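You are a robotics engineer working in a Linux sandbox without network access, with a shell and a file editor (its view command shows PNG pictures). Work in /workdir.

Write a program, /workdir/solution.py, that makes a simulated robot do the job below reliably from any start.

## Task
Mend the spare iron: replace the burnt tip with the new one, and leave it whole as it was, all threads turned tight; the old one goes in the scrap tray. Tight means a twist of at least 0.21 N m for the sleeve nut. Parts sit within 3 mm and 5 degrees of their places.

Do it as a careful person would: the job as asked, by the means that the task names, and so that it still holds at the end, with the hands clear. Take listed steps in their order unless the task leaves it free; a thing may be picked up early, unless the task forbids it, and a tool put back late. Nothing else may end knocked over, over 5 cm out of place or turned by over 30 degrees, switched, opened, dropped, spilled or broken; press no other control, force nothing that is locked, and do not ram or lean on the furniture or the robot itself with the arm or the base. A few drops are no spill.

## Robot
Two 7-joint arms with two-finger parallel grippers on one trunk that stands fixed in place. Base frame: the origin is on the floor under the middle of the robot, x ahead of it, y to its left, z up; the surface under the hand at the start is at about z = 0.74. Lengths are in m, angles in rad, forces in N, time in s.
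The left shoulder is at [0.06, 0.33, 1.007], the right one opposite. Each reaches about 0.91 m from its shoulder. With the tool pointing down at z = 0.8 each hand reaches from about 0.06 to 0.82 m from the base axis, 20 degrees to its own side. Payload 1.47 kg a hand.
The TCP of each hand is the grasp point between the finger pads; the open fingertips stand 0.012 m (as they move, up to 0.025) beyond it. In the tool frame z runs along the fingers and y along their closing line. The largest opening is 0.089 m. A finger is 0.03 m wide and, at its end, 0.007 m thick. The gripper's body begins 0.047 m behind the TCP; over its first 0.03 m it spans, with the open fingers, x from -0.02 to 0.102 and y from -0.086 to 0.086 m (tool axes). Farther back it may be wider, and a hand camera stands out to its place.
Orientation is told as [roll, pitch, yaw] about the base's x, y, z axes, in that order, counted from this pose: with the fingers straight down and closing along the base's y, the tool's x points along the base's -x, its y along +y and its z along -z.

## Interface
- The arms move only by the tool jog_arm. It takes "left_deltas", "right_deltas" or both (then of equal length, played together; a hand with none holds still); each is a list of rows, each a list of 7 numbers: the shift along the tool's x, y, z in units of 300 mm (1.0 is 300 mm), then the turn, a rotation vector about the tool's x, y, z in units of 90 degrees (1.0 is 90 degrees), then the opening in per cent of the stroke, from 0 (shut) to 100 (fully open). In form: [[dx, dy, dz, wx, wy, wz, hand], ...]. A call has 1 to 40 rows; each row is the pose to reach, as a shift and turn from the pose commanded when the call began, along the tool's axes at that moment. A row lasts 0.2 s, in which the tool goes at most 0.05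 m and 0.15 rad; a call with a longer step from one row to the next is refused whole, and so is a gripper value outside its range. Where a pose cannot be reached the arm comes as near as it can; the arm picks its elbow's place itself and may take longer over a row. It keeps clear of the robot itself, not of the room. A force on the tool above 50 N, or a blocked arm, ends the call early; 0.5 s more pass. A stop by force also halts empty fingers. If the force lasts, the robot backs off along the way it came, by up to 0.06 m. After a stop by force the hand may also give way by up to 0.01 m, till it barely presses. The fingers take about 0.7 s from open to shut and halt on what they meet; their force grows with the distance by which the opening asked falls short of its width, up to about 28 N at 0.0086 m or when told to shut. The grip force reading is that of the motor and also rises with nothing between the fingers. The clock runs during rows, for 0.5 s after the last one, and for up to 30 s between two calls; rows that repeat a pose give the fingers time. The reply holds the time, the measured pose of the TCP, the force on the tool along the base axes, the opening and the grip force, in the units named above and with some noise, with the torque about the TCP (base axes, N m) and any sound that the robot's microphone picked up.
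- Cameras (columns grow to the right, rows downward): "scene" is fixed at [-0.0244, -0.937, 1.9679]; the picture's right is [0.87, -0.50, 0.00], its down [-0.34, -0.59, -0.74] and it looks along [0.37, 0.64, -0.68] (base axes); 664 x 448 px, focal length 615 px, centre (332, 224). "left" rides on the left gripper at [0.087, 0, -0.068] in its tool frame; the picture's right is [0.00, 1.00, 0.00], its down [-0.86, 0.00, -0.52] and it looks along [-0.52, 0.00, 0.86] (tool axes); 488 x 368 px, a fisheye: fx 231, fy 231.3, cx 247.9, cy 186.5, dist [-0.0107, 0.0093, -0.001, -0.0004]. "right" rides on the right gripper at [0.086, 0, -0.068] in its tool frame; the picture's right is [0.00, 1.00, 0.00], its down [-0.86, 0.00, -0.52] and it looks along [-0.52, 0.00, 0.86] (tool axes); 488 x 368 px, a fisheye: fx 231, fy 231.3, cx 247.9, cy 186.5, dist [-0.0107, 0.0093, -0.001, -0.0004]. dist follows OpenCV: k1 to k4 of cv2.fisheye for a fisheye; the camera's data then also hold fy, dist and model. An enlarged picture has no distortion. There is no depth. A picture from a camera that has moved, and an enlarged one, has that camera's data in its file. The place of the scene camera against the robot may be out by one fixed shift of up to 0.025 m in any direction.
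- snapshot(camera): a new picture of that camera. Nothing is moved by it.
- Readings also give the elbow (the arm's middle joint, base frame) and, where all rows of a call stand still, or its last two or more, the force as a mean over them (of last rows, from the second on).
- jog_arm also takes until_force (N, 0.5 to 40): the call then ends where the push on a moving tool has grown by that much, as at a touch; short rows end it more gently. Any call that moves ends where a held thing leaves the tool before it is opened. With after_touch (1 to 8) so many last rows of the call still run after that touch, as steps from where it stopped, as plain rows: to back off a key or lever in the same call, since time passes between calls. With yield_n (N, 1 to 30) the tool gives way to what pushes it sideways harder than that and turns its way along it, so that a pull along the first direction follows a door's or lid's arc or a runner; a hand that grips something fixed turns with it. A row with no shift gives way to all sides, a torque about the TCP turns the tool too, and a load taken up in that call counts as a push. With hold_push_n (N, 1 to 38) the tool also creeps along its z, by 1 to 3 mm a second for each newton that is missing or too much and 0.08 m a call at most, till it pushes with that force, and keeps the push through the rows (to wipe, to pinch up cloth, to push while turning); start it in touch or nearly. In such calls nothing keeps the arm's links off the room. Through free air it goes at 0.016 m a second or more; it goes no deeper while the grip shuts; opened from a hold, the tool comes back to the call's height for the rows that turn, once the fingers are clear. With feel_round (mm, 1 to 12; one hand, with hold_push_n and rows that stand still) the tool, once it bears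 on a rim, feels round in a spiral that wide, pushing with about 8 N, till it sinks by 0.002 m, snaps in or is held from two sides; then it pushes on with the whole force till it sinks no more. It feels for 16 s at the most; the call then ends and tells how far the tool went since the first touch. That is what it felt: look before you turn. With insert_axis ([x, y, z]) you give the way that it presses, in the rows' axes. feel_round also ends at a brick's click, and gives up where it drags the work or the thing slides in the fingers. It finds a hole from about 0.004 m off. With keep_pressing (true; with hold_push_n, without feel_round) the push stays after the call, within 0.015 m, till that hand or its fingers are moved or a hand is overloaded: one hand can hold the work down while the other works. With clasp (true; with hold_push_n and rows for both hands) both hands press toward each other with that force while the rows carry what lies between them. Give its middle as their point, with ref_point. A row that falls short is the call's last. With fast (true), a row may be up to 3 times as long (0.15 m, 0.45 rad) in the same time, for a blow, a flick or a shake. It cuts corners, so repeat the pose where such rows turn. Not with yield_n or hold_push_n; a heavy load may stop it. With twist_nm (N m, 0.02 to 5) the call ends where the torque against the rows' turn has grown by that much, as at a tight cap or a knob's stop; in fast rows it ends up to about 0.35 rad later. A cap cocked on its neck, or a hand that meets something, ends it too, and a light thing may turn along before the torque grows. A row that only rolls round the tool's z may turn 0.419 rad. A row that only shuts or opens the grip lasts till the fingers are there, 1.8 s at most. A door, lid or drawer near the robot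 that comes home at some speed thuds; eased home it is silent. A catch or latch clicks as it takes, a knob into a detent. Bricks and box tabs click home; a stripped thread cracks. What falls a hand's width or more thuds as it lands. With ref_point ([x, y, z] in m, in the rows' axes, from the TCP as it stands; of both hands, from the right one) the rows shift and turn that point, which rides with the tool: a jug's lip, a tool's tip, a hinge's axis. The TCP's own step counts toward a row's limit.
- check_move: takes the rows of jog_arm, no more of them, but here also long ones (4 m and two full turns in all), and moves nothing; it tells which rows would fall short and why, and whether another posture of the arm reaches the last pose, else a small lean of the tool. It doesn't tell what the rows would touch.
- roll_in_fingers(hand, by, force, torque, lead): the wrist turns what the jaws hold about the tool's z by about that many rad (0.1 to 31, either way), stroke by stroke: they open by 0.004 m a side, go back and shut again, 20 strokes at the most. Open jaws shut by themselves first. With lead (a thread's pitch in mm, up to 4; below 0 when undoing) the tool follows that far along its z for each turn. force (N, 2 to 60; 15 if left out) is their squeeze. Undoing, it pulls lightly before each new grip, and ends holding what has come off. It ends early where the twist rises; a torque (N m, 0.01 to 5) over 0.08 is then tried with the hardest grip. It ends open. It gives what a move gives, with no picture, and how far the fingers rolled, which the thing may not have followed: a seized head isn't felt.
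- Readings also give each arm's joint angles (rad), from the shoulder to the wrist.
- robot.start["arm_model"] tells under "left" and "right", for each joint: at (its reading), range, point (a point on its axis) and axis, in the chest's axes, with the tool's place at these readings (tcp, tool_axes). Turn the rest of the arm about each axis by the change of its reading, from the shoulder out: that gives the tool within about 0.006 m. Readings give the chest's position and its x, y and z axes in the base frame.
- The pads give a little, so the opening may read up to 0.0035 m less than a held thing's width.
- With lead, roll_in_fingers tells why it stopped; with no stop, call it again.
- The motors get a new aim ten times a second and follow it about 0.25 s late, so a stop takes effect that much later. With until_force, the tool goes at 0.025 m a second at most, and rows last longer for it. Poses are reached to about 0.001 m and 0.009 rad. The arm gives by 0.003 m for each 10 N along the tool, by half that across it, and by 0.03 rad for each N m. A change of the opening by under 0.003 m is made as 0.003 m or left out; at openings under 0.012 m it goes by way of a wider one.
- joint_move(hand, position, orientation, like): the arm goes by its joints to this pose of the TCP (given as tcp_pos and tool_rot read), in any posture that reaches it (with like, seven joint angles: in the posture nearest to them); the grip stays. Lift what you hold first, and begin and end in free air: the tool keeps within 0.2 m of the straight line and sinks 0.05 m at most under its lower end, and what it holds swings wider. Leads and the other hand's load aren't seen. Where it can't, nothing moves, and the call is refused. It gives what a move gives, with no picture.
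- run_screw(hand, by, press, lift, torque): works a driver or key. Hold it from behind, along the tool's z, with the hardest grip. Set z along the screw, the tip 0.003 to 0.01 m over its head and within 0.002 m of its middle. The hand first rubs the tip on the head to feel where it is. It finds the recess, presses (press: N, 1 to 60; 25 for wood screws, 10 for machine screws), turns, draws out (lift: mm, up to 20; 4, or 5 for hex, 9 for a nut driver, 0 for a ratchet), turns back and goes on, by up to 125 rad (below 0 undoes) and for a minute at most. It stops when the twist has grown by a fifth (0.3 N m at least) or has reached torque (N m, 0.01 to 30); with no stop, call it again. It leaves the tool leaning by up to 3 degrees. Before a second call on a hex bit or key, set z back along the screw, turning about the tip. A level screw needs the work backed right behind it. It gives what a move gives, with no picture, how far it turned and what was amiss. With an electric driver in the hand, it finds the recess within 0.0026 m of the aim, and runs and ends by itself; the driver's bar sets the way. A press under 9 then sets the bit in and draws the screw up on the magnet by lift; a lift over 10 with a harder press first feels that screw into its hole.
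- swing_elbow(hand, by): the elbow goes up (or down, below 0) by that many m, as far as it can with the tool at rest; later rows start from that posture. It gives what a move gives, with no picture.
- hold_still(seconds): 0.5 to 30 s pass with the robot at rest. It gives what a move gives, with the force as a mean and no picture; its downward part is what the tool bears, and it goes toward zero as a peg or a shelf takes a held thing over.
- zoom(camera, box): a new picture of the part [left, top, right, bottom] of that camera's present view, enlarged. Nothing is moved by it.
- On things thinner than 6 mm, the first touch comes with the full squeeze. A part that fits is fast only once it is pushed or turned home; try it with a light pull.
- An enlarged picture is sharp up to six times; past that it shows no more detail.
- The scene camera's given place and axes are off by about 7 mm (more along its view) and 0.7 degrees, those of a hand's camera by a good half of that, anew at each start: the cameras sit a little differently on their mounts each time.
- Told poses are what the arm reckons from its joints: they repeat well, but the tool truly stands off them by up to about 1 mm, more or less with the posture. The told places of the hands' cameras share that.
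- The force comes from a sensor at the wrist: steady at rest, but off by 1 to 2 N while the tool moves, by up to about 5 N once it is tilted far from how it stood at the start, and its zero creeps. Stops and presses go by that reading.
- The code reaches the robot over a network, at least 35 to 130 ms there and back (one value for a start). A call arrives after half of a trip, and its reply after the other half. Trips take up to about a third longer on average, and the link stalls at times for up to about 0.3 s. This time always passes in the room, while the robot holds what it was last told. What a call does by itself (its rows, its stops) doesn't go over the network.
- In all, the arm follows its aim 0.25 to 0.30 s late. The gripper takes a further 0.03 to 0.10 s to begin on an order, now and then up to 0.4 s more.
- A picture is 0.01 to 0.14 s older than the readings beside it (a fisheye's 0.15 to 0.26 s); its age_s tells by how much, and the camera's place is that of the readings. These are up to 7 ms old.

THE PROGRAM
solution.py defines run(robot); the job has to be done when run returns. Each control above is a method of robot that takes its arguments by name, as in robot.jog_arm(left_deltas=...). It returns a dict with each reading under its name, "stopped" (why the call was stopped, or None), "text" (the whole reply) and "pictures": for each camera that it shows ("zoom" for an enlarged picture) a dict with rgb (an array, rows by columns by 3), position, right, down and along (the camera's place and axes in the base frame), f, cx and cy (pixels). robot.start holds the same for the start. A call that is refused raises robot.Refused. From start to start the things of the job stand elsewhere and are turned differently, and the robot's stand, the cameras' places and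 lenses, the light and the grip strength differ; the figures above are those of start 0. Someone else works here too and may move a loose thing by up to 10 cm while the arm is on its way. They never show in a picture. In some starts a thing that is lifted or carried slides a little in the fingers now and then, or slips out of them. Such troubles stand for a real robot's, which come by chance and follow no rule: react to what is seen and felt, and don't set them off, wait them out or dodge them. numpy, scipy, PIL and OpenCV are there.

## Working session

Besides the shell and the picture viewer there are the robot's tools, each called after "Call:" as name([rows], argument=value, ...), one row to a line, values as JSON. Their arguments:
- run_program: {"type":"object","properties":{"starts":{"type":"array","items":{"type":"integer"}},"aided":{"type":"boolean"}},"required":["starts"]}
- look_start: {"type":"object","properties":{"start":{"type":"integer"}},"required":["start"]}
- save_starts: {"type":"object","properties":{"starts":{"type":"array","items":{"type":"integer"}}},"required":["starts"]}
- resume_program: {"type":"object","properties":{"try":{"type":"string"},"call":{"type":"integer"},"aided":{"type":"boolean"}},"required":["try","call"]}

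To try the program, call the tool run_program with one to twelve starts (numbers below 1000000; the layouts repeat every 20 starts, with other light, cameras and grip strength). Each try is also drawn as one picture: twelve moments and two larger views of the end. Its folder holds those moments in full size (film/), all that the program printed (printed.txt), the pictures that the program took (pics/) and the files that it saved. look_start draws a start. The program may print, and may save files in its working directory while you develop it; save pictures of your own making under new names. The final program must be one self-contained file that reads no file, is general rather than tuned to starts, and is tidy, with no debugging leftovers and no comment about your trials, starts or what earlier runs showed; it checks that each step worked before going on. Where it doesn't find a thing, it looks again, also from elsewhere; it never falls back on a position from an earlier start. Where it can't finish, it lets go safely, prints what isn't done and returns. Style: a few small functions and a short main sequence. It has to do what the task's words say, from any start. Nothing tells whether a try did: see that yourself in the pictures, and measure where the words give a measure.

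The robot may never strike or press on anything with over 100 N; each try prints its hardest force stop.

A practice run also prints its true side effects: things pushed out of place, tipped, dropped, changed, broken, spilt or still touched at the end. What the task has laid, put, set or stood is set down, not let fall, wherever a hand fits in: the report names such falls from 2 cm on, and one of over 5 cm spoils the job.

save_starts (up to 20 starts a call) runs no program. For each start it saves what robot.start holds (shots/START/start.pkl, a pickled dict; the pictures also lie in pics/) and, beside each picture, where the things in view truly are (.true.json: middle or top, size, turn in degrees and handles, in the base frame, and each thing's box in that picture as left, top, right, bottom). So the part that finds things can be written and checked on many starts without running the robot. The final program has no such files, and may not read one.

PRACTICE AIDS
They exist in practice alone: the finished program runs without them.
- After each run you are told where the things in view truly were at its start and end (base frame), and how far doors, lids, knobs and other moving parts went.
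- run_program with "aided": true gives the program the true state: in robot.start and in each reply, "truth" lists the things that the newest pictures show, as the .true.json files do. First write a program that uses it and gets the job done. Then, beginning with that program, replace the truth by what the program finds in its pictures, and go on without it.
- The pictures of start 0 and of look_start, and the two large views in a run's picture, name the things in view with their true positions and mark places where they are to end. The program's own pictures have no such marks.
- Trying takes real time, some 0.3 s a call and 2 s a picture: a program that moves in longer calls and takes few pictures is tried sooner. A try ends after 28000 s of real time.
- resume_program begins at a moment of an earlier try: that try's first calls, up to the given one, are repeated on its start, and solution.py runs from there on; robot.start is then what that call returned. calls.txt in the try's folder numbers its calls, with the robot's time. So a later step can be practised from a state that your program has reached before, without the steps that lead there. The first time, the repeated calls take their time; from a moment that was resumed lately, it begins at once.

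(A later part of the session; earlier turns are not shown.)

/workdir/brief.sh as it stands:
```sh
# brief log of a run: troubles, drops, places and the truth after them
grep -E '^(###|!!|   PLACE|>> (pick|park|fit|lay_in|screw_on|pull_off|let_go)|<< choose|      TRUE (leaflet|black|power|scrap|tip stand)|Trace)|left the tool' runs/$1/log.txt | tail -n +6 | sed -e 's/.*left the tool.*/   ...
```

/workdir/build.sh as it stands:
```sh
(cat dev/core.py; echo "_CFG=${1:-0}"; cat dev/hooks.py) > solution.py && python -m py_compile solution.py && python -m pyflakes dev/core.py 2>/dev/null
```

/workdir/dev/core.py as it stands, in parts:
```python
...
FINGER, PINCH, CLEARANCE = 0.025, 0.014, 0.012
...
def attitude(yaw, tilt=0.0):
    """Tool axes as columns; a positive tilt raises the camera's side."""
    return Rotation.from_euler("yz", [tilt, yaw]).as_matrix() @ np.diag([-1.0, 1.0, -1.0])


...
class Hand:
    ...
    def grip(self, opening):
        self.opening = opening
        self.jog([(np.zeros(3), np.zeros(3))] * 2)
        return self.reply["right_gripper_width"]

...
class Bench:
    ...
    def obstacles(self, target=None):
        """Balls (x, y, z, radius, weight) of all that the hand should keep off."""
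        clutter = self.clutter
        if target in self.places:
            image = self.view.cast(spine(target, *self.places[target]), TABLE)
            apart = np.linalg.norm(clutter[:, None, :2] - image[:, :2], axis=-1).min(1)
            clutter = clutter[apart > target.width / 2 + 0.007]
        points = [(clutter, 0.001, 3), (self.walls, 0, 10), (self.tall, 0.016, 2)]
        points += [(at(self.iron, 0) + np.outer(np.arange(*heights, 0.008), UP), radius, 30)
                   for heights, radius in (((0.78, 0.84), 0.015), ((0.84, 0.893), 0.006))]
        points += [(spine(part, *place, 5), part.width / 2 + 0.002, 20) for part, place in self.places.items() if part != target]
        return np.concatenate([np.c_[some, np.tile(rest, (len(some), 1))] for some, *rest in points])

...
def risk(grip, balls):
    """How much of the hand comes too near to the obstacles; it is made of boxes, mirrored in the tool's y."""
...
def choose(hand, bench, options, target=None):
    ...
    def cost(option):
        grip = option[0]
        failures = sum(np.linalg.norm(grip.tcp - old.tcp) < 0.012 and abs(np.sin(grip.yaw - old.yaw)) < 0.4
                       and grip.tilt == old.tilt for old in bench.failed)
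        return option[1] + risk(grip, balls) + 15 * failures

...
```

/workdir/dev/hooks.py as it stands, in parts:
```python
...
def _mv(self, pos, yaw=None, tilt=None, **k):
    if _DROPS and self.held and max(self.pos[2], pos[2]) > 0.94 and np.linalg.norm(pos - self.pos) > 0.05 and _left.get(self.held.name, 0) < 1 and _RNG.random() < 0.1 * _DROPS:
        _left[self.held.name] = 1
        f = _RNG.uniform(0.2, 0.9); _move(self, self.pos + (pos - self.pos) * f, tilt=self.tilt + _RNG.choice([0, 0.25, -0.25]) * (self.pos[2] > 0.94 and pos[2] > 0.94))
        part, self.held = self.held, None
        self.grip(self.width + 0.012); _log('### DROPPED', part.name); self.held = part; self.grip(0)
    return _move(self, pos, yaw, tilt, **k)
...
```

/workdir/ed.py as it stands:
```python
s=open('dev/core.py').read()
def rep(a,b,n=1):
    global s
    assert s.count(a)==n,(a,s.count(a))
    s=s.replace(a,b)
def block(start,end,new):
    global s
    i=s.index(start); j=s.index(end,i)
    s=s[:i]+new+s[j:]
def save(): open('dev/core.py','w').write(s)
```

View /workdir/v.png

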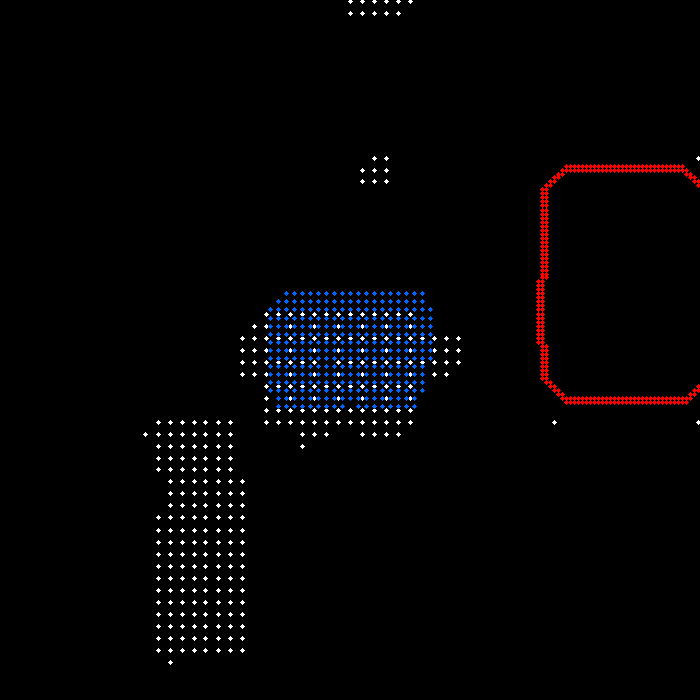

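```bash
cd /workdir; python - <<'E'
exec(open('ed.py').read())
block("def risk(grip, balls):","def yaws_over",'''def risk(grip, balls):
    """How near the hand comes to the obstacles."""
    gap = (grip.width + CLEARANCE) / 2
    # How far fingertips, fingers, linkage, body, plug, camera and wrist reach along the tool's -x, x, y and z.
    boxes = np.array([[0.015, 0.015, gap + 0.007, FINGER + 0.01], [0.015, 0.015, gap + 0.018, 0.012],
                      [0.02, 0.02, 0.066 + 0.45 * gap, -0.026], [0.038, 0.038, 0.05, -0.06],
                      [0.062, 0, 0.022, -0.08], [0, 0.118, 0.022, -0.068], [0.12, 0.045, 0.07, -0.2]])
    balls = balls[np.linalg.norm(balls[:, :3] - grip.tcp, axis=1) < (0.36 if grip.tilt > 0 else 0.18)]
    x, y, z = ((balls[:, :3] - grip.tcp) @ attitude(grip.yaw, grip.tilt)).T
    beyond = (np.c_[-x, x, np.abs(y), z][:, None] - boxes).max(-1).min(1)
    costs = np.clip(1 - (beyond - balls[:, 3]) / 0.004, 0, 4) ** 2 * balls[:, 4]
    return costs.max(initial=0) + 0.01 * costs.sum()


''')
save()
E
python t17.py; sed -i 's/f = _RNG.uniform(0.2, 0.9)/f = np.clip(_RNG.uniform(-0.15, 1.15), 0.001, 1)/' dev/hooks.py; sh build.sh 2
```

```text
88 9917 0.2208569049835205
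20.2 9.6 [0, 0, 0, 0, 11] [0.46   0.0934 0.765 ] -0.19 0.0 0.0107
20.2 9.6 [0, 0, 0, 0, 11] [0.46   0.0934 0.765 ] -3.33 0.0 0.0107
75.2 8.9 [0, 0, 3, 0, 66] [0.4635 0.0928 0.765 ] -0.19 0.0 0.0107
75.2 8.9 [0, 0, 3, 0, 66] [0.4635 0.0928 0.765 ] -3.33 0.0 0.0107
78.0 14.8 [10, 0, 63, 0, 0] [0.4728 0.0909 0.7691] -0.19 -0.52 0.0107
78.0 14.8 [10, 0, 63, 0, 0] [0.4728 0.0909 0.7691] -3.33 0.52 0.0107
120.8 20.0 [54, 9, 94, 0, 0] [0.4985 0.0869 0.7648] -1.76 -0.52 0.062
88 9881 0.2750871181488037
47.8 13.4 [0, 34, 0, 0, 1] [0.5006 0.1209 0.76  ] -1.6 0.0 0.062
49.1 14.1 [0, 6, 0, 0, 34] [0.5005 0.1174 0.76  ] -1.6 0.0 0.062
100.9 12.7 [0, 88, 0, 0, 0] [0.5008 0.1244 0.76  ] -1.6 0.0 0.062
179.7 12.0 [3, 168, 0, 0, 0] [0.5009 0.1279 0.76  ] -1.6 0.0 0.062
191.9 4.0 [0, 187, 0, 0, 16] [0.4899 0.1282 0.765 ] -3.17 0.0 0.0107
191.9 4.0 [0, 187, 0, 0, 16] [0.4899 0.1282 0.765 ] -0.03 0.0 0.0107
192.6 4.7 [0, 187, 0, 0, 16] [0.4934 0.1281 0.765 ] -3.17 0.0 0.0107
```

```bash
cd /workdir; python - <<'E'
exec(open('ed.py').read())
rep("(((0.78, 0.84), 0.015), ((0.84, 0.893), 0.006))","(((0.783, 0.825), 0.015), ((0.838, 0.89), 0.006))")
rep("old.tcp) < 0.012 and","old.tcp) < 0.008 and")
rep("+ 15 * failures","+ 40 * failures")
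save()
E
python t17.py | head -12; sh build.sh 2
cat > res.sh <<'E'
# troubles of all starts of a run
for d in runs/$1_start*; do echo "== $d"; grep -E '^(###|!! (take_off|scrap|put_on|fasten|let_go|find_iron)|   PLACE|Trace)|left the tool' $d/log.txt | tail -n +2 | sed -e 's/.*left the tool.*/   REAL SLIP/' | cut -c1-${2:-100} | uniq | head -${3:-14}; done
E
```

```text
88 9915 0.19358038902282715
20.0 9.6 [0, 0, 0, 0, 10] [0.46   0.0934 0.765 ] -0.19 0.0 0.0107
20.0 9.6 [0, 0, 0, 0, 10] [0.46   0.0934 0.765 ] -3.33 0.0 0.0107
73.9 8.9 [0, 0, 3, 0, 65] [0.4635 0.0928 0.765 ] -0.19 0.0 0.0107
73.9 8.9 [0, 0, 3, 0, 65] [0.4635 0.0928 0.765 ] -3.33 0.0 0.0107
78.0 14.8 [10, 0, 63, 0, 0] [0.4728 0.0909 0.7691] -0.19 -0.52 0.0107
78.0 14.8 [10, 0, 63, 0, 0] [0.4728 0.0909 0.7691] -3.33 0.52 0.0107
120.8 20.0 [54, 9, 94, 0, 0] [0.4985 0.0869 0.7648] -1.76 -0.52 0.062
88 9879 0.25248122215270996
22.7 14.1 [0, 6, 0, 0, 8] [0.5005 0.1174 0.76  ] -1.6 0.0 0.062
47.8 13.4 [0, 34, 0, 0, 1] [0.5006 0.1209 0.76  ] -1.6 0.0 0.062
100.9 12.7 [0, 88, 0, 0, 0] [0.5008 0.1244 0.76  ] -1.6 0.0 0.062
```

Call:
run_program(starts=[0,24,25,26,27,28,29,30], aided=true)

```text
start 0: the program ran to its end; ended at 861 s after 439 calls; force stops 0; side effects: iron nut on the floor; iron tip burnt was dropped, not set down; picture: runs/022_start0/film.png
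truly, at the start (base frame, m): new tip middle [0.552, -0.034, 0.783], turned -87.0 degrees; tip sleeve middle [0.505, 0.04, 0.851], turned -90.0 degrees; sleeve nut middle [0.505, 0.04, 0.829], turned -90.0 degrees; burnt tip middle [0.505, 0.04, 0.861], turned -90.0 degrees; scrap tray top [0.47, 0.178, 0.744], turned -90.0 degrees; scrap tray middle [0.47, 0.178, 0.753], turned -90.0 degrees; power supply switch middle [0.578, -0.23, 0.782], turned to -12.0 degrees (shut -12.0, open 12.0); black plug middle [0.518, -0.259, 0.746], turned -90.0 degrees; tip stand middle [0.592, -0.031, 0.751], turned 3.0 degrees; black test lead middle [0.416, -0.29, 0.743]; power supply middle [0.65, -0.278, 0.792], turned -90.0 degrees; black plug middle [0.524, -0.321, 0.746], turned -90.0 degrees; red plug middle [0.525, -0.382, 0.746], turned -90.0 degrees; red test lead middle [0.417, -0.412, 0.743]; leaflet middle [0.792, 0.052, 0.873], turned -89.0 degrees
truly, at the end (base frame, m): new tip middle [0.505, 0.04, 0.861], turned -87.0 degrees; tip sleeve middle [0.505, 0.04, 0.851], turned -20.0 degrees; sleeve nut middle [0.25, 0.028, 0.008], turned -155.0 degrees; burnt tip middle [0.457, 0.177, 0.75], turned 89.0 degrees; scrap tray top [0.47, 0.177, 0.744], turned -90.0 degrees; power supply switch middle [0.578, -0.23, 0.782], turned to -12.0 degrees (shut -12.0, open 12.0); tip stand middle [0.592, -0.031, 0.751], turned 3.0 degrees; black plug middle [0.518, -0.259, 0.746], turned -90.0 degrees; power supply middle [0.65, -0.278, 0.792], turned -90.0 degrees; black test lead middle [0.416, -0.29, 0.743]; black plug middle [0.524, -0.321, 0.746], turned -90.0 degrees; leaflet middle [0.792, 0.052, 0.873], turned -89.0 degrees; scrap tray middle [0.47, 0.177, 0.753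], turned -90.0 degrees; red plug middle [0.525, -0.382, 0.746], turned -90.0 degrees
truly, parts that move: power supply switch turns from -12 (shut) to 12 (open) degrees: -12 at the start, -12 to -12 on the way, -12 at the end
the sleeve nut slipped out of the fingers
the burnt tip slipped out of the fingers
the sleeve slipped out of the fingers
the sleeve nut was not found
the sleeve nut was not found
the sleeve nut was not found
the sleeve nut was not found
the sleeve nut was not found
the sleeve nut was not found
the sleeve nut was not found
the sleeve nut was not found
the sleeve nut was not found
the sleeve nut was not found
Not done: fasten the sleeve nut.

start 24: the program ran to its end; ended at 1085 s after 537 calls; force stops 0; side effects: none; picture: runs/022_start24/film.png
truly, at the start (base frame, m): new tip middle [0.3, 0.021, 0.783], turned -75.0 degrees; tip sleeve middle [0.455, 0.09, 0.851], turned -90.0 degrees; sleeve nut middle [0.455, 0.09, 0.829], turned -90.0 degrees; burnt tip middle [0.455, 0.09, 0.861], turned -90.0 degrees; scrap tray top [0.545, 0.049, 0.744], turned -108.0 degrees; power supply switch middle [0.528, -0.179, 0.782], turned to -12.0 degrees (shut -12.0, open 12.0); black plug middle [0.468, -0.209, 0.746], turned -90.0 degrees; tip stand middle [0.338, 0.031, 0.751], turned 15.0 degrees; black test lead middle [0.367, -0.24, 0.743]; black plug middle [0.474, -0.271, 0.746], turned -90.0 degrees; power supply middle [0.6, -0.228, 0.792], turned -90.0 degrees; scrap tray middle [0.545, 0.049, 0.753], turned -108.0 degrees; red plug middle [0.475, -0.332, 0.746], turned -90.0 degrees; red test lead middle [0.367, -0.362, 0.743]; red plug middle [0.467, -0.394, 0.746], turned -90.0 degrees
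truly, at the end (base frame, m): new tip middle [0.455, 0.09, 0.861], turned -101.0 degrees; tip sleeve middle [0.529, 0.115, 0.748], turned -93.0 degrees; sleeve nut middle [0.362, 0.136, 0.747], turned 62.0 degrees; burnt tip middle [0.546, 0.052, 0.75], turned -112.0 degrees; scrap tray top [0.545, 0.049, 0.744], turned -108.0 degrees; leaflet middle [0.745, 0.074, 0.873], turned -87.0 degrees; scrap tray middle [0.545, 0.049, 0.753], turned -108.0 degrees; power supply switch middle [0.528, -0.179, 0.782], turned to -12.0 degrees (shut -12.0, open 12.0); tip stand middle [0.338, 0.031, 0.751], turned 15.0 degrees; power supply middle [0.6, -0.228, 0.792], turned -90.0 degrees; black plug middle [0.468, -0.209, 0.746], turned -90.0 degrees
truly, parts that move: power supply switch turns from -12 (shut) to 12 (open) degrees: -12 at the start, -12 to -12 on the way, -12 at the end
the burnt tip slipped out of the fingers
the new tip slipped out of the fingers
the sleeve slipped out of the fingers
the sleeve is not where it was
the sleeve is not where it was
the sleeve is not where it was
the sleeve is not where it was
the sleeve is not where it was
the sleeve is not where it was
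the sleeve is not where it was
the sleeve is not where it was
the sleeve is not where it was
Not done: put on the sleeve, fasten the sleeve nut.

start 25: the program ran to its end; ended at 4619 s after 2314 calls; force stops 0; side effects: none; picture: runs/022_start25/film.png
truly, at the start (base frame, m): new tip middle [0.503, -0.061, 0.783], turned -63.0 degrees; tip sleeve middle [0.455, 0.04, 0.851], turned -90.0 degrees; sleeve nut middle [0.455, 0.04, 0.829], turned -90.0 degrees; burnt tip middle [0.455, 0.04, 0.861], turned -90.0 degrees; scrap tray top [0.359, 0.029, 0.744], turned -173.0 degrees; scrap tray middle [0.359, 0.029, 0.753], turned -173.0 degrees; power supply switch middle [0.528, -0.229, 0.782], turned to -12.0 degrees (shut -12.0, open 12.0); black test lead middle [0.367, -0.29, 0.743]; black plug middle [0.468, -0.259, 0.746], turned -90.0 degrees; black plug middle [0.474, -0.321, 0.746], turned -90.0 degrees; tip stand middle [0.538, -0.043, 0.751], turned 27.0 degrees; power supply middle [0.6, -0.278, 0.792], turned -90.0 degrees; leaflet middle [0.747, 0.05, 0.873], turned -91.0 degrees; red plug middle [0.475, -0.382, 0.746], turned -90.0 degrees; red test lead middle [0.367, -0.412, 0.743]
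truly, at the end (base frame, m): new tip middle [0.455, 0.04, 0.861], turned -63.0 degrees; tip sleeve middle [0.562, 0.066, 0.748], turned -177.0 degrees; sleeve nut middle [0.535, 0.19, 0.755], turned 2.0 degrees; burnt tip middle [0.36, 0.03, 0.75], turned -46.0 degrees; scrap tray top [0.359, 0.029, 0.744], turned -173.0 degrees; leaflet middle [0.747, 0.05, 0.873], turned -91.0 degrees; tip stand middle [0.538, -0.043, 0.751], turned 27.0 degrees; scrap tray middle [0.359, 0.029, 0.753], turned -173.0 degrees; power supply switch middle [0.528, -0.229, 0.782], turned to -12.0 degrees (shut -12.0, open 12.0); power supply middle [0.6, -0.278, 0.792], turned -90.0 degrees
truly, parts that move: power supply switch turns from -12 (shut) to 12 (open) degrees: -12 at the start, -12 to -12 on the way, -12 at the end
the sleeve nut slipped out of the fingers
the sleeve slipped out of the fingers
the sleeve does not stay upright
the sleeve does not stay upright
the sleeve does not stay upright
the sleeve does not stay upright
the sleeve does not stay upright
the sleeve slipped out of the fingers
the sleeve slipped out of the fingers
the sleeve slipped out of the fingers
the sleeve does not stay upright
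the sleeve slipped out of the fingers
Not done: put on the sleeve, fasten the sleeve nut.

start 26: the program ran to its end; ended at 468 s after 265 calls; force stops 0; side effects: none; picture: runs/022_start26/film.png
truly, at the start (base frame, m): new tip middle [0.409, -0.232, 0.783], turned -67.0 degrees; tip sleeve middle [0.405, -0.06, 0.851], turned -90.0 degrees; sleeve nut middle [0.405, -0.06, 0.829], turned -90.0 degrees; burnt tip middle [0.405, -0.06, 0.861], turned -90.0 degrees; scrap tray top [0.37, 0.078, 0.744], turned -90.0 degrees; power supply switch middle [0.478, -0.329, 0.782], turned to -12.0 degrees (shut -12.0, open 12.0); power supply middle [0.55, -0.378, 0.792], turned -90.0 degrees; black plug middle [0.418, -0.359, 0.746], turned -90.0 degrees; black plug middle [0.424, -0.421, 0.746], turned -90.0 degrees; tip stand middle [0.446, -0.216, 0.751], turned 23.0 degrees; scrap tray middle [0.37, 0.078, 0.753], turned -90.0 degrees; black test lead middle [0.317, -0.39, 0.743]; red plug middle [0.425, -0.482, 0.746], turned -90.0 degrees; red plug middle [0.417, -0.544, 0.746], turned -90.0 degrees; test box middle [0.555, -0.575, 0.801], turned -90.0 degrees; red test lead middle [0.317, -0.512, 0.743]
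truly, at the end (base frame, m): new tip middle [0.504, -0.097, 0.771], turned -106.0 degrees; tip sleeve middle [0.363, -0.096, 0.76], turned -87.0 degrees; sleeve nut middle [0.315, -0.038, 0.747], turned 65.0 degrees; burnt tip middle [0.369, 0.078, 0.75], turned -66.0 degrees; scrap tray top [0.37, 0.078, 0.744], turned -90.0 degrees; tip stand middle [0.446, -0.216, 0.751], turned 23.0 degrees; leaflet middle [0.689, -0.054, 0.873], turned -86.0 degrees; scrap tray middle [0.37, 0.078, 0.753], turned -90.0 degrees; power supply switch middle [0.478, -0.329, 0.782], turned to -12.0 degrees (shut -12.0, open 12.0); power supply middle [0.55, -0.378, 0.792], turned -90.0 degrees; black plug middle [0.418, -0.359, 0.746], turned -90.0 degrees; black plug middle [0.424, -0.421, 0.746], turned -90.0 degrees; black test lead middle [0.317, -0.39, 0.743]; red plug middle [0.425, -0.482, 0.746], turned -90.0 degrees
truly, parts that move: power supply switch turns from -12 (shut) to 12 (open) degrees: -12 at the start, -12 to -12 on the way, -12 at the end
the sleeve slipped out of the fingers
the new tip does not go on
something is in the way where the new tip should go
something is in the way where the new tip should go
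something is in the way where the new tip should go
something is in the way where the new tip should go
something is in the way where the new tip should go
something is in the way where the new tip should go
something is in the way where the new tip should go
something is in the way where the new tip should go
something is in the way where the new tip should go
the new tip slipped out of the fingers
Not done: put on the new tip, put on the sleeve, fasten the sleeve nut.

start 27: the program ran to its end; ended at 694 s after 405 calls; force stops 0; side effects: none; picture: runs/022_start27/film.png
truly, at the start (base frame, m): new tip middle [0.322, -0.149, 0.783], turned -53.0 degrees; tip sleeve middle [0.455, -0.06, 0.851], turned -90.0 degrees; sleeve nut middle [0.455, -0.06, 0.829], turned -90.0 degrees; burnt tip middle [0.455, -0.06, 0.861], turned -90.0 degrees; scrap tray top [0.42, 0.078, 0.744], turned -90.0 degrees; scrap tray middle [0.42, 0.078, 0.753], turned -90.0 degrees; tip stand middle [0.354, -0.125, 0.751], turned 37.0 degrees; leaflet middle [0.676, -0.067, 0.873], turned -81.0 degrees; power supply switch middle [0.528, -0.329, 0.782], turned to -12.0 degrees (shut -12.0, open 12.0); black test lead middle [0.367, -0.39, 0.743]; black plug middle [0.468, -0.359, 0.746], turned -90.0 degrees
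truly, at the end (base frame, m): new tip middle [0.455, -0.06, 0.861], turned -51.0 degrees; tip sleeve middle [0.454, -0.06, 0.85], turned -80.0 degrees; sleeve nut middle [0.455, -0.06, 0.829], turned -107.0 degrees; burnt tip middle [0.42, 0.078, 0.75], turned -84.0 degrees; scrap tray top [0.42, 0.078, 0.744], turned -90.0 degrees; leaflet middle [0.676, -0.067, 0.873], turned -81.0 degrees; tip stand middle [0.354, -0.125, 0.751], turned 37.0 degrees; scrap tray middle [0.42, 0.078, 0.753], turned -90.0 degrees; power supply switch middle [0.528, -0.329, 0.782], turned to -12.0 degrees (shut -12.0, open 12.0); black plug middle [0.468, -0.359, 0.746], turned -90.0 degrees; power supply middle [0.6, -0.378, 0.792], turned -90.0 degrees
truly, parts that move: power supply switch turns from -12 (shut) to 12 (open) degrees: -12 at the start, -12 to -12 on the way, -12 at the end
the sleeve nut slipped out of the fingers
the sleeve slipped out of the fingers
the new tip slipped out of the fingers
the sleeve nut slipped out of the fingers
the sleeve nut slipped out of the fingers
the hand met nothing to bear on
The iron has its new tip and is tight.

start 28: the program ran to its end; ended at 591 s after 350 calls; force stops 0; side effects: none; picture: runs/022_start28/film.png
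truly, at the start (base frame, m): new tip middle [0.398, -0.126, 0.783], turned -108.0 degrees; tip sleeve middle [0.455, -0.06, 0.851], turned -90.0 degrees; sleeve nut middle [0.455, -0.06, 0.829], turned -90.0 degrees; burnt tip middle [0.455, -0.06, 0.861], turned -90.0 degrees; scrap tray top [0.42, 0.078, 0.744], turned -90.0 degrees; tip stand middle [0.436, -0.139, 0.751], turned -18.0 degrees; power supply switch middle [0.528, -0.329, 0.782], turned to -12.0 degrees (shut -12.0, open 12.0); black plug middle [0.468, -0.359, 0.746], turned -90.0 degrees; power supply middle [0.6, -0.378, 0.792], turned -90.0 degrees; leaflet middle [0.701, -0.064, 0.873], turned -89.0 degrees; black test lead middle [0.367, -0.39, 0.743]; black plug middle [0.474, -0.421, 0.746], turned -90.0 degrees; scrap tray middle [0.42, 0.078, 0.753], turned -90.0 degrees; red plug middle [0.475, -0.482, 0.746], turned -90.0 degrees
truly, at the end (base frame, m): new tip middle [0.455, -0.06, 0.861], turned -87.0 degrees; tip sleeve middle [0.455, -0.06, 0.85], turned -99.0 degrees; sleeve nut middle [0.455, -0.06, 0.829], turned 63.0 degrees; burnt tip middle [0.417, 0.075, 0.75], turned -73.0 degrees; scrap tray top [0.42, 0.078, 0.744], turned -90.0 degrees; tip stand middle [0.436, -0.139, 0.751], turned -18.0 degrees; leaflet middle [0.701, -0.064, 0.873], turned -89.0 degrees; scrap tray middle [0.42, 0.078, 0.753], turned -90.0 degrees; power supply switch middle [0.528, -0.329, 0.782], turned to -12.0 degrees (shut -12.0, open 12.0); black plug middle [0.468, -0.359, 0.746], turned -90.0 degrees; power supply middle [0.6, -0.378, 0.792], turned -90.0 degrees
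truly, parts that move: power supply switch turns from -12 (shut) to 12 (open) degrees: -12 at the start, -12 to -12 on the way, -12 at the end
the sleeve nut slipped out of the fingers
the new tip slipped out of the fingers
the sleeve slipped out of the fingers
the sleeve nut slipped out of the fingers
The iron has its new tip and is tight.

start 29: the program ran to its end; ended at 952 s after 460 calls; force stops 0; side effects: iron nut on the floor; picture: runs/022_start29/film.png
truly, at the start (base frame, m): new tip middle [0.301, -0.115, 0.783], turned -122.0 degrees; tip sleeve middle [0.405, 0.04, 0.851], turned -90.0 degrees; sleeve nut middle [0.405, 0.04, 0.829], turned -90.0 degrees; burnt tip middle [0.405, 0.04, 0.861], turned -90.0 degrees; scrap tray top [0.37, 0.178, 0.744], turned -90.0 degrees; power supply switch middle [0.478, -0.229, 0.782], turned to -12.0 degrees (shut -12.0, open 12.0); power supply middle [0.55, -0.278, 0.792], turned -90.0 degrees; black plug middle [0.418, -0.259, 0.746], turned -90.0 degrees; scrap tray middle [0.37, 0.178, 0.753], turned -90.0 degrees; tip stand middle [0.335, -0.136, 0.751], turned -32.0 degrees; black plug middle [0.424, -0.321, 0.746], turned -90.0 degrees; leaflet middle [0.595, 0.033, 0.873], turned -90.0 degrees; black test lead middle [0.317, -0.29, 0.743]; red plug middle [0.425, -0.382, 0.746], turned -90.0 degrees; red test lead middle [0.317, -0.412, 0.743]; red plug middle [0.417, -0.444, 0.746], turned -90.0 degrees
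truly, at the end (base frame, m): new tip middle [0.405, 0.04, 0.861], turned -146.0 degrees; tip sleeve middle [0.405, 0.04, 0.851], turned -77.0 degrees; sleeve nut middle [0.536, 0.459, 0.015], turned 165.0 degrees; burnt tip middle [0.371, 0.177, 0.75], turned -141.0 degrees; scrap tray top [0.37, 0.178, 0.744], turned -90.0 degrees; tip stand middle [0.335, -0.136, 0.751], turned -32.0 degrees; power supply switch middle [0.478, -0.229, 0.782], turned to -12.0 degrees (shut -12.0, open 12.0); leaflet middle [0.595, 0.033, 0.873], turned -90.0 degrees; black plug middle [0.418, -0.259, 0.746], turned -90.0 degrees; power supply middle [0.55, -0.278, 0.792], turned -90.0 degrees; black test lead middle [0.317, -0.29, 0.743]; black plug middle [0.424, -0.321, 0.746], turned -90.0 degrees; scrap tray middle [0.37, 0.178, 0.753], turned -90.0 degrees; red plug middle [0.425, -0.382, 0.746], turned -90.0 degrees
truly, parts that move: power supply switch turns from -12 (shut) to 12 (open) degrees: -12 at the start, -12 to -12 on the way, -12 at the end
the sleeve nut slipped out of the fingers
the sleeve slipped out of the fingers
the new tip slipped out of the fingers
the sleeve nut was not found
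the sleeve nut was not found
the sleeve nut was not found
the sleeve nut was not found
the sleeve nut was not found
the sleeve nut was not found
the sleeve nut was not found
the sleeve nut was not found
the sleeve nut was not found
the sleeve nut was not found
Not done: fasten the sleeve nut.

start 30: the program ran to its end; ended at 995 s after 489 calls; force stops 0; side effects: none; picture: runs/022_start30/film.png
truly, at the start (base frame, m): new tip middle [0.415, -0.126, 0.783], turned -112.0 degrees; tip sleeve middle [0.505, -0.01, 0.851], turned -90.0 degrees; sleeve nut middle [0.505, -0.01, 0.829], turned -90.0 degrees; burnt tip middle [0.505, -0.01, 0.861], turned -90.0 degrees; scrap tray top [0.47, 0.128, 0.744], turned -90.0 degrees; tip stand middle [0.452, -0.141, 0.751], turned -22.0 degrees; power supply switch middle [0.578, -0.279, 0.782], turned to -12.0 degrees (shut -12.0, open 12.0); black plug middle [0.518, -0.309, 0.746], turned -90.0 degrees; black test lead middle [0.417, -0.34, 0.743]; scrap tray middle [0.47, 0.128, 0.753], turned -90.0 degrees; power supply middle [0.65, -0.328, 0.792], turned -90.0 degrees; black plug middle [0.524, -0.371, 0.746], turned -90.0 degrees; leaflet middle [0.736, -0.007, 0.873], turned -94.0 degrees; red plug middle [0.525, -0.432, 0.746], turned -90.0 degrees; red test lead middle [0.417, -0.462, 0.743]
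truly, at the end (base frame, m): new tip middle [0.505, -0.01, 0.861], turned 135.0 degrees; tip sleeve middle [0.505, -0.01, 0.85], turned -167.0 degrees; sleeve nut middle [0.505, -0.01, 0.829], turned 30.0 degrees; burnt tip middle [0.472, 0.127, 0.75], turned -84.0 degrees; scrap tray top [0.47, 0.128, 0.744], turned -90.0 degrees; leaflet middle [0.736, -0.007, 0.873], turned -94.0 degrees; scrap tray middle [0.47, 0.128, 0.753], turned -90.0 degrees; tip stand middle [0.452, -0.141, 0.751], turned -22.0 degrees; power supply switch middle [0.578, -0.279, 0.782], turned to -12.0 degrees (shut -12.0, open 12.0); black plug middle [0.518, -0.309, 0.746], turned -90.0 degrees; power supply middle [0.65, -0.328, 0.792], turned -90.0 degrees
truly, parts that move: power supply switch turns from -12 (shut) to 12 (open) degrees: -12 at the start, -12 to -12 on the way, -12 at the end
the sleeve slipped out of the fingers
the new tip slipped out of the fingers
the fingers did not get the new tip
the hand met nothing to bear on
the sleeve slipped out of the fingers
the sleeve nut slipped out of the fingers
The iron has its new tip and is tight.
```

```bash
cd /workdir; sh brief.sh 022_start0 120 | sed -n 8,24p; echo; sh brief.sh 022_start24 120 | grep -A7 'DROPPED sleeve$'; awk '/DROPPED sleeve$/{c=1} c' runs/022_start24/log.txt | grep -A9 -m1 '>> pick sleeve' | cut -c1-150; grep 'TRUE tip sleeve' runs/022_start24/log.txt | tail -2
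```

```text
>> pull_off sleeve [0.5047, 0.0398, 0.8306]
>> park
<< choose (([0.4126, 0.0537, 0.7781],0.07753,0,0.0145),0.02326,[0.4128, 0.0537, 0.74],[-0.0021, 0.0018, 1.0]) 
>> pull_off burnt tip [0.5047, 0.0398, 0.8291] 1.047
>> lay_in_tray
<< choose (([0.4673, 0.1758, 0.7764],-3.161,0,0.0107),0.2115) 
### DROPPED burnt tip
!! lay_in_tray the burnt tip slipped out of the fingers
!! scrap the burnt tip slipped out of the fingers
>> let_go
   PLACE burnt tip ([0.4501, 0.1585, 0.7494],[0.6137, 0.7895, 0.0])
>> pick burnt tip
<< choose (([0.4618, 0.1735, 0.7731],-2.232,0.5236,0.0107),12) 
>> lay_in_tray
<< choose (([0.4715, 0.1757, 0.7913],-3.16,0,0.0107),0.2793) 
   PLACE burnt tip ([0.4261, 0.1776, 0.7494],[0.9994, -0.0332, 0.0])
>> pick new tip 1

### DROPPED sleeve
!! fit the sleeve slipped out of the fingers
!! put_on the sleeve slipped out of the fingers
>> let_go
>> pick sleeve 1
   PLACE sleeve ([0.551, 0.0435, 0.7537],[0.3895, 0.9191, -0.0599])
<< choose (([0.5584, 0.061, 0.7731],-5.113,-0.5236,0.0145),12) 
!! pick the sleeve is not where it was
>> pick sleeve 1
>> search sleeve
 #267 jog_ t393 n6 g100  p 0.4342 0.1505 1.0697 r -0.003 0.0 -0.003 F -0.29 0.23 0.6 T 0.0 w 0.0888 0.0 q7 -2.222 
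 #268 snapshot {'camera': 'right'} 
 #269 zoom {'camera': 'right', 'box': [197, 28, 279, 110]} 
<< recognise (0,[0.362, 0.1375, 0.74],[0.0, 0.0, 1.0]) 
 #270 zoom {'camera': 'right', 'box': [152, 133, 234, 215]} 
<< recognise (0.3833,[0.551, 0.0435, 0.7537],[0.3895, 0.9191, -0.0599]) 
 #271 zoom {'camera': 'right', 'box': [186, 121, 268, 203]} 
<< recognise (0.3491,[0.5486, 0.1135, 0.7497],[-0.9963, 0.0614, -0.0599]) 
      TRUE tip sleeve [0.417, 0.213, 0.76] tilt 0 yaw -94.0
      TRUE tip sleeve [0.529, 0.115, 0.748] tilt 94 yaw -93.0
```

```bash
cd /workdir; awk '/DROPPED sleeve$/{c=1} c' runs/022_start25/log.txt | grep -E 'PLACE|choose|TRUE tip sl|HELD|!! p' | head -40 | cut -c1-150
```

```text
      TRUE tip sleeve [0.518, 0.122, 0.748] tilt 94 yaw 68.0
!! park the sleeve slipped out of the fingers
      HELD burnt tip [0.0041, 0.0001, 0.0119] tilt 0 yaw -89.0
<< choose (([0.3566, 0.0259, 0.7762],-2.375,0,0.0108),0.006545) 
      HELD burnt tip [0.0034, 0.0001, 0.0115] tilt 60 yaw -70.0
   PLACE burnt tip ([0.3385, 0.0086, 0.7494],[0.7179, 0.6961, 0.0])
<< choose (([0.5024, -0.0603, 0.793],0.09752,0,0.0107),0.02926) 
      HELD new tip [-0.0003, -0.0002, 0.0098] tilt 0 yaw -63.0
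   PLACE sleeve ([0.499, 0.1316, 0.7497],[0.8647, -0.4987, -0.0599])
<< choose (([0.5011, 0.1304, 0.765],-0.5232,0,0.0145),7.5) 
      TRUE tip sleeve [0.519, 0.122, 0.769] tilt 94 yaw 73.0
      TRUE tip sleeve [0.518, 0.122, 0.937] tilt 94 yaw 73.0
<< choose (([0.5543, 0.1066, 0.7657],-1.548,0,0.0184),0.3079,[0.5543, 0.1087, 0.7494],[0.0214, -0.9984, -0.0529]) 
      TRUE tip sleeve [0.503, 0.113, 0.938] tilt 94 yaw 14.0
      TRUE tip sleeve [0.555, 0.088, 0.938] tilt 94 yaw 13.0
      TRUE tip sleeve [0.555, 0.088, 0.808] tilt 94 yaw 14.0
      TRUE tip sleeve [0.556, 0.088, 0.76] tilt 94 yaw 14.0
      TRUE tip sleeve [0.556, 0.088, 0.748] tilt 93 yaw 12.0
   PLACE sleeve ([0.5549, 0.1103, 0.7497],[0.0276, -0.9978, -0.0599])
<< choose (([0.5555, 0.0903, 0.765],-1.543,0,0.0145),8) 
      HELD tip sleeve [-0.002, 0.0006, 0.0181] tilt 93 yaw 14.0
<< choose (([0.5507, 0.0717, 0.7656],-1.566,0,0.0139),0.006247,[0.5506, 0.0907, 0.7497],[0.0067, -0.9982, -0.0599]) 
      TRUE tip sleeve [0.552, 0.07, 0.748] tilt 93 yaw 13.0
   PLACE sleeve ([0.5499, 0.0919, 0.7497],[0.0176, -0.9981, -0.0599])
<< choose (([0.5503, 0.0719, 0.765],-1.553,0,0.0145),12) 
      HELD tip sleeve [0.0002, 0.0006, 0.0182] tilt 93 yaw 10.0
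<< choose (([0.5507, 0.0704, 0.7656],-1.566,0,0.0139),0.002647,[0.5505, 0.0907, 0.7496],[0.0089, -0.9983, -0.0579]) 
   PLACE sleeve ([0.5495, 0.0923, 0.7497],[0.0176, -0.9981, -0.0599])
<< choose (([0.5499, 0.0723, 0.765],-1.553,0,0.0145),16) 
<< choose (([0.5527, 0.0643, 0.7655],-1.575,0,0.0139),0.006659,[0.5528, 0.0847, 0.7496],[-0.0046, -0.9983, -0.0579]) 
      TRUE tip sleeve [0.553, 0.064, 0.748] tilt 93 yaw 12.0
   PLACE sleeve ([0.5518, 0.0863, 0.7497],[0.0076, -0.9982, -0.0599])
<< choose (([0.5519, 0.0663, 0.765],-1.563,0,0.0145),20) 
      HELD tip sleeve [-0.0016, 0.0001, 0.0172] tilt 94 yaw 15.0
<< choose (([0.5507, 0.067, 0.7657],-1.571,0,0.0139),0.001422,[0.5506, 0.0867, 0.7497],[0.0029, -0.9982, -0.0599]) 
      TRUE tip sleeve [0.551, 0.066, 0.748] tilt 93 yaw 13.0
   PLACE sleeve ([0.5491, 0.0883, 0.7497],[0.0176, -0.9981, -0.0599])
<< choose (([0.5495, 0.0683, 0.765],-1.553,0,0.0145),24) 
      HELD tip sleeve [-0.0008, 0.0003, 0.0153] tilt 92 yaw 10.0
<< choose (([0.5527, 0.0694, 0.7657],-1.57,0,0.0139),0.00518,[0.5527, 0.0887, 0.7496],[0.0002, -0.9983, -0.0579]) 
```

```bash
cd /workdir; awk '/>> pick new tip/{c=1} c' runs/022_start26/log.txt | head -48 | cut -c1-260
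```

```text
>> pick new tip 1
 #170 check_move {} every row is in reach
<< choose (([0.4084, -0.2345, 0.793],-0.1823,0,0.0107),0.0547) 
 #171 jog_ t264 n7 g26  p 0.4077 -0.2345 0.9546 r 0.005 -0.001 -0.185 F 0.15 -0.68 -0.23 T 0.0 w 0.0229 0.1 q7 -2.103 
 #172 jog_ t266 n6 g26  p 0.4077 -0.2345 0.8529 r 0.002 0.002 -0.185 F 0.43 0.19 -0.57 T 0.0 w 0.0229 0.0 q7 -2.061 
 #173 zoom {'camera': 'right', 'box': [188, 127, 312, 251]} 
<< find ([0.4087, -0.2322, 0.752],0.514) 
 #174 jog_ t267 n1 g26  p 0.4085 -0.2324 0.8529 r 0.002 0.002 -0.185 F 0.1 -0.1 0.1 T 0.0 w 0.0229 0.1 q7 -2.058 
 #175 jog_ t270 n12 g26 {'until_force': 4.0} p 0.4085 -0.2328 0.7929 r 0.002 0.002 -0.185 F 0.0 -0.2 -0.2 T 0.0 w 0.0229 0.1 q7 -2.011 
 #176 jog_ t271 n2 g0  p 0.4084 -0.2327 0.793 r 0.002 0.002 -0.185 F 0.1 -0.05 -0.02 T 0.01 w 0.0107 27.8 q7 -2.011 
      HELD new tip [-0.0007, -0.0002, 0.01] tilt 0 yaw -67.0
 #177 jog_ t273 n6 g0 {'until_force': 12.0} p 0.4081 -0.2322 0.8124 r 0.002 0.002 -0.185 F 0.2 -0.5 -0.8 T 0.0 w 0.0107 27.8 q7 -2.032 
<< pick True 
>> fit
 #178 jog_ t274 n1 g0  p 0.4079 -0.2323 0.8134 r 0.002 0.002 -0.185 F 0.5 -0.1 -0.5 T 0.0 w 0.0107 27.5 q7 -2.033 
 #179 jog_ t275 n2 g26  p 0.4079 -0.2323 0.8133 r 0.002 0.002 -0.185 F 0.36 -0.19 -0.32 T 0.0 w 0.0229 0.0 q7 -2.033 
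### DROPPED new tip
 #180 jog_ t276 n2 g0  p 0.4085 -0.2321 0.8144 r 0.002 0.0 -0.185 F 0.16 -0.47 2.11 T 0.0 w 0.0081 28.0 q7 -2.033 
      HELD new tip [-0.0005, 0.0001, 0.0314] tilt 1 yaw -62.0
 #181 jog_ t278 n4 g0  p 0.4082 -0.232 0.9548 r -0.002 0.0 -0.183 F 0.5 0.0 -0.3 T 0.0 w 0.0081 27.6 q7 -2.107 
 #182 jog_ t280 n7 g0  p 0.4046 -0.0594 0.9548 r -0.002 -0.005 -0.181 F 0.49 0.38 -0.42 T 0.0 w 0.0081 28.0 q7 -1.983 
 #183 jog_ t281 n2 g0  p 0.4043 -0.0604 0.9445 r -0.002 -0.005 -0.181 F 0.0 -0.2 -0.4 T 0.01 w 0.0081 28.5 q7 -1.983 
 #184 jog_ t286 n32 g0 {'until_force': 4.0} p 0.4047 -0.0599 0.8925 r -0.002 -0.005 -0.181 F 0.4 -0.5 0.5 T 0.0 w 0.0081 27.9 q7 -2.005 | stopped in row 24 (right hand): the force on the tool changed by as much as was asked; the commanded pose now 
 #185 jog_ t292 n3 g0 {'hold_push_n': 6, 'feel_round': 4} p 0.4046 -0.0605 0.8923 r 0.019 -0.002 -0.176 F -0.77 -1.12 5.33 T 0.0 w 0.0081 27.9 q7 -2.007 | stopped in row 3 (right hand): it sank and bears again, or is held from two sides; the commanded pose is 
 #186 jog_ t293 n11 g0 {'until_force': 4.0} p 0.4047 -0.0605 0.8922 r 0.018 -0.002 -0.176 F 0.5 -0.3 0.5 T 0.01 w 0.0081 28.2 q7 -2.007 | stopped in row 2 (right hand): the force on the tool changed by as much as was asked; the commanded pose now l
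 #187 jog_ t310 n3 g0 {'hold_push_n': 6, 'feel_round': 4} p 0.404 -0.0597 0.8923 r 0.007 -0.021 -0.18 F 0.25 -0.71 5.25 T 0.0 w 0.0081 28.3 q7 -1.979  the right tool went since the first touch: [-0.0008, 0.0005, 0.0]
 #188 jog_ t311 n11 g0 {'until_force': 4.0} p 0.404 -0.0599 0.8924 r 0.011 -0.023 -0.18 F 2.3 1.5 -0.3 T 0.0 w 0.0081 27.9 q7 -1.977 | stopped in row 2 (right hand): the force on the tool changed by as much as was asked; the commanded pose now l
 #189 jog_ t329 n3 g0 {'hold_push_n': 6, 'feel_round': 4} p 0.4046 -0.0592 0.8925 r -0.005 -0.01 -0.171 F 0.57 0.47 5.26 T 0.0 w 0.0081 27.8 q7 -1.983  the right tool went since the first touch: [0.0004, 0.0006, 0.0]
 #190 jog_ t330 n11 g0 {'until_force': 4.0} p 0.4046 -0.0592 0.8925 r -0.007 -0.009 -0.171 F 0.1 -0.1 -0.2 T 0.0 w 0.0081 27.6 q7 -1.983 | stopped in row 3 (right hand): the force on the tool changed by as much as was asked; the commanded pose now l
 #191 jog_ t347 n3 g0 {'hold_push_n': 6, 'feel_round': 4} p 0.4036 -0.0597 0.8923 r 0.016 -0.03 -0.168 F 0.2 0.77 5.24 T 0.01 w 0.0081 28.1 q7 -1.96  the right tool went since the first touch: [-0.0009, -0.0006, -0.0001]
 #192 jog_ t350 n13 g0 {'until_force': 12.0} p 0.4006 -0.0594 0.9524 r -0.007 0.01 -0.162 F 0.1 0.5 -0.5 T 0.01 w 0.0081 27.7 q7 -1.967 
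!! fit the new tip does not go on
!! put_on the new tip does not go on
>> let_go
 #193 jog_ t351 n1 g0 {'until_force': 12.0} p 0.4013 -0.0598 0.9552 r 0.004 0.0 -0.171 F 0.1 0.1 -0.4 T 0.01 w 0.0081 27.9 q7 -1.953 
>> park
 #194 snapshot {'camera': 'right'} 
 #195 check_move {} every row is in reach
<< choose (([0.5108, 0.0122, 0.7809],-0.1009,0,0.0107),0.02014,[0.511, 0.0121, 0.74],[-0.0018, 0.0022, 1.0]) 
 #196 jog_ t354 n6 g0  p 0.5113 0.0128 0.9553 r 0.0 -0.005 -0.101 F 0.75 0.19 -0.44 T 0.01 w 0.0081 27.5 q7 -2.032 
      HELD new tip [-0.0005, 0.0003, 0.0313] tilt 4 yaw -60.0
 #197 jog_ t356 n6 g0  p 0.5112 0.0126 0.8413 r 0.0 -0.005 -0.101 F 0.4 0.44 -0.84 T 0.01 w 0.0081 27.8 q7 -1.95 
 #198 jog_ t356 n1 g0  p 0.5111 0.0127 0.8411 r 0.0 -0.005 -0.101 F 0.13 0.25 -0.44 T 0.01 w 0.0081 28.3 q7 -1.95 
 #199 jog_ t359 n10 g0 {'until_force': 4.0} p 0.5111 0.0128 0.8028 r 0.0 -0.005 -0.101 F 0.3 0.2 0.8 T 0.01 w 0.0081 28.2 q7 -1.92 | stopped in row 10 (right hand): the force on the tool changed by as much as was asked; the commanded pose now 
!! park something is in the way where the new tip should go
!! let_go something is in the way where the new tip should go
>> let_go
 #200 jog_ t363 n16 g0 {'until_force': 12.0} p 0.512 0.0123 0.8831 r 0.005 0.002 -0.101 F 0.2 0.2 -0.7 T 0.0 w 0.0081 28.1 q7 -1.997 
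```

```bash
cd /workdir; awk '/>> pick burnt tip/{c=1} c' runs/022_start0/log.txt | grep -B4 -A14 -m1 '>> lay_in' | cut -c1-170;  awk '/>> pick burnt tip/{c=1} c' runs/022_start0/log.txt | grep -A30 -m1 '>> lay_in' | tail -16 | grep -E 'burnt|until' | cut -c1-150; echo; awk '/>> pick sleeve 3/{c=1} c' runs/022_start25/log.txt | grep -m3 check_move; sh brief.sh 022_start24 | grep -A5 'DROPPED burnt'
```

```text
 #173 jog_ t253 n2 g0  p 0.4614 0.1744 0.7742 r -0.007 0.52 -2.234 F -0.19 -0.49 -0.18 T 0.0 w 0.0107 28.1 q7 -0.056 
      HELD burnt tip [-0.0019, 0.0003, 0.028] tilt 90 yaw 142.0
 #174 jog_ t255 n6 g0 {'until_force': 12.0} p 0.4618 0.1738 0.7943 r 0.002 0.529 -2.231 F 0.0 -0.2 -0.5 T 0.0 w 0.0107 27.8 q7 -0.051 
<< pick False 
>> lay_in_tray
 #175 check_move {} every row is in reach
<< choose (([0.4715, 0.1757, 0.7913],-3.16,0,0.0107),0.2793) 
 #176 jog_ t257 n5 g0  p 0.461 0.1734 0.9545 r 0.002 0.527 -2.23 F -0.1 -0.4 -0.3 T 0.01 w 0.0107 27.6 q7 -0.026 
 #177 jog_ t260 n11 g0  p 0.4715 0.1748 0.9548 r -0.003 0.0 3.128 F -0.03 -0.08 -0.19 T 0.0 w 0.0107 27.4 q7 0.853 
      HELD burnt tip [-0.0025, -0.0001, 0.0278] tilt 120 yaw 98.0
 #178 jog_ t261 n4 g0  p 0.4712 0.1756 0.9014 r -0.003 0.0 3.128 F 0.07 0.03 -0.41 T -0.01 w 0.0107 27.7 q7 0.85 
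 #179 snapshot {'camera': 'right'} 
 #180 jog_ t262 n2 g0  p 0.4716 0.1768 0.8516 r -0.005 0.0 3.128 F 0.1 0.1 0.0 T 0.0 w 0.0107 28.2 q7 0.846 
 #181 jog_ t263 n1 g0  p 0.4718 0.1765 0.8512 r -0.003 0.0 3.128 F 0.0 -0.01 -0.39 T 0.01 w 0.0107 27.8 q7 0.846 
 #182 jog_ t266 n10 g0 {'until_force': 4.0} p 0.472 0.1766 0.8031 r -0.002 -0.002 3.119 F 0.3 -0.4 -0.1 T -0.01 w 0.0107 27.6 q7 0.852 
 #183 jog_ t269 n14 g0 {'until_force': 3.0} p 0.4727 0.1766 0.7871 r -0.002 -0.002 3.119 F -0.1 -0.6 -0.4 T -0.01 w 0.0107 28.2 q7 0.834 | stopped in row 14 (right hand):
 #184 jog_ t270 n2 g26  p 0.4727 0.1767 0.7872 r -0.002 -0.002 3.119 F -0.1 -0.54 -0.07 T -0.01 w 0.0229 0.1 q7 0.834 
      TRUE burnt tip [0.457, 0.177, 0.75] tilt 90 yaw 89.0
 #185 jog_ t273 n11 g26 {'until_force': 6.0} p 0.4722 0.1767 0.8374 r 0.001 0.007 3.119 F 0.1 -0.5 0.0 T -0.01 w 0.0229 0.0 q7 0.848 
>> scrap burnt tip
>> search burnt tip
   PLACE burnt tip ([0.4261, 0.1776, 0.7494],[0.9994, -0.0332, 0.0])

 #283 check_move {} right hand would fall short: row 2 (row 2: joint 7 at its end (1 is at the shoulder); shor
 #284 check_move {} right hand would fall short: row 2 (row 2: joint 7 at its end (1 is at the shoulder); shor
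 #285 check_move {} every row is in reach
### DROPPED burnt tip
!! lay_in_tray the burnt tip slipped out of the fingers
!! scrap the burnt tip slipped out of the fingers
>> let_go
   PLACE burnt tip ([0.4818, -0.0425, 0.7454],[-0.2948, 0.9556, 0.0])
>> pick burnt tip
```

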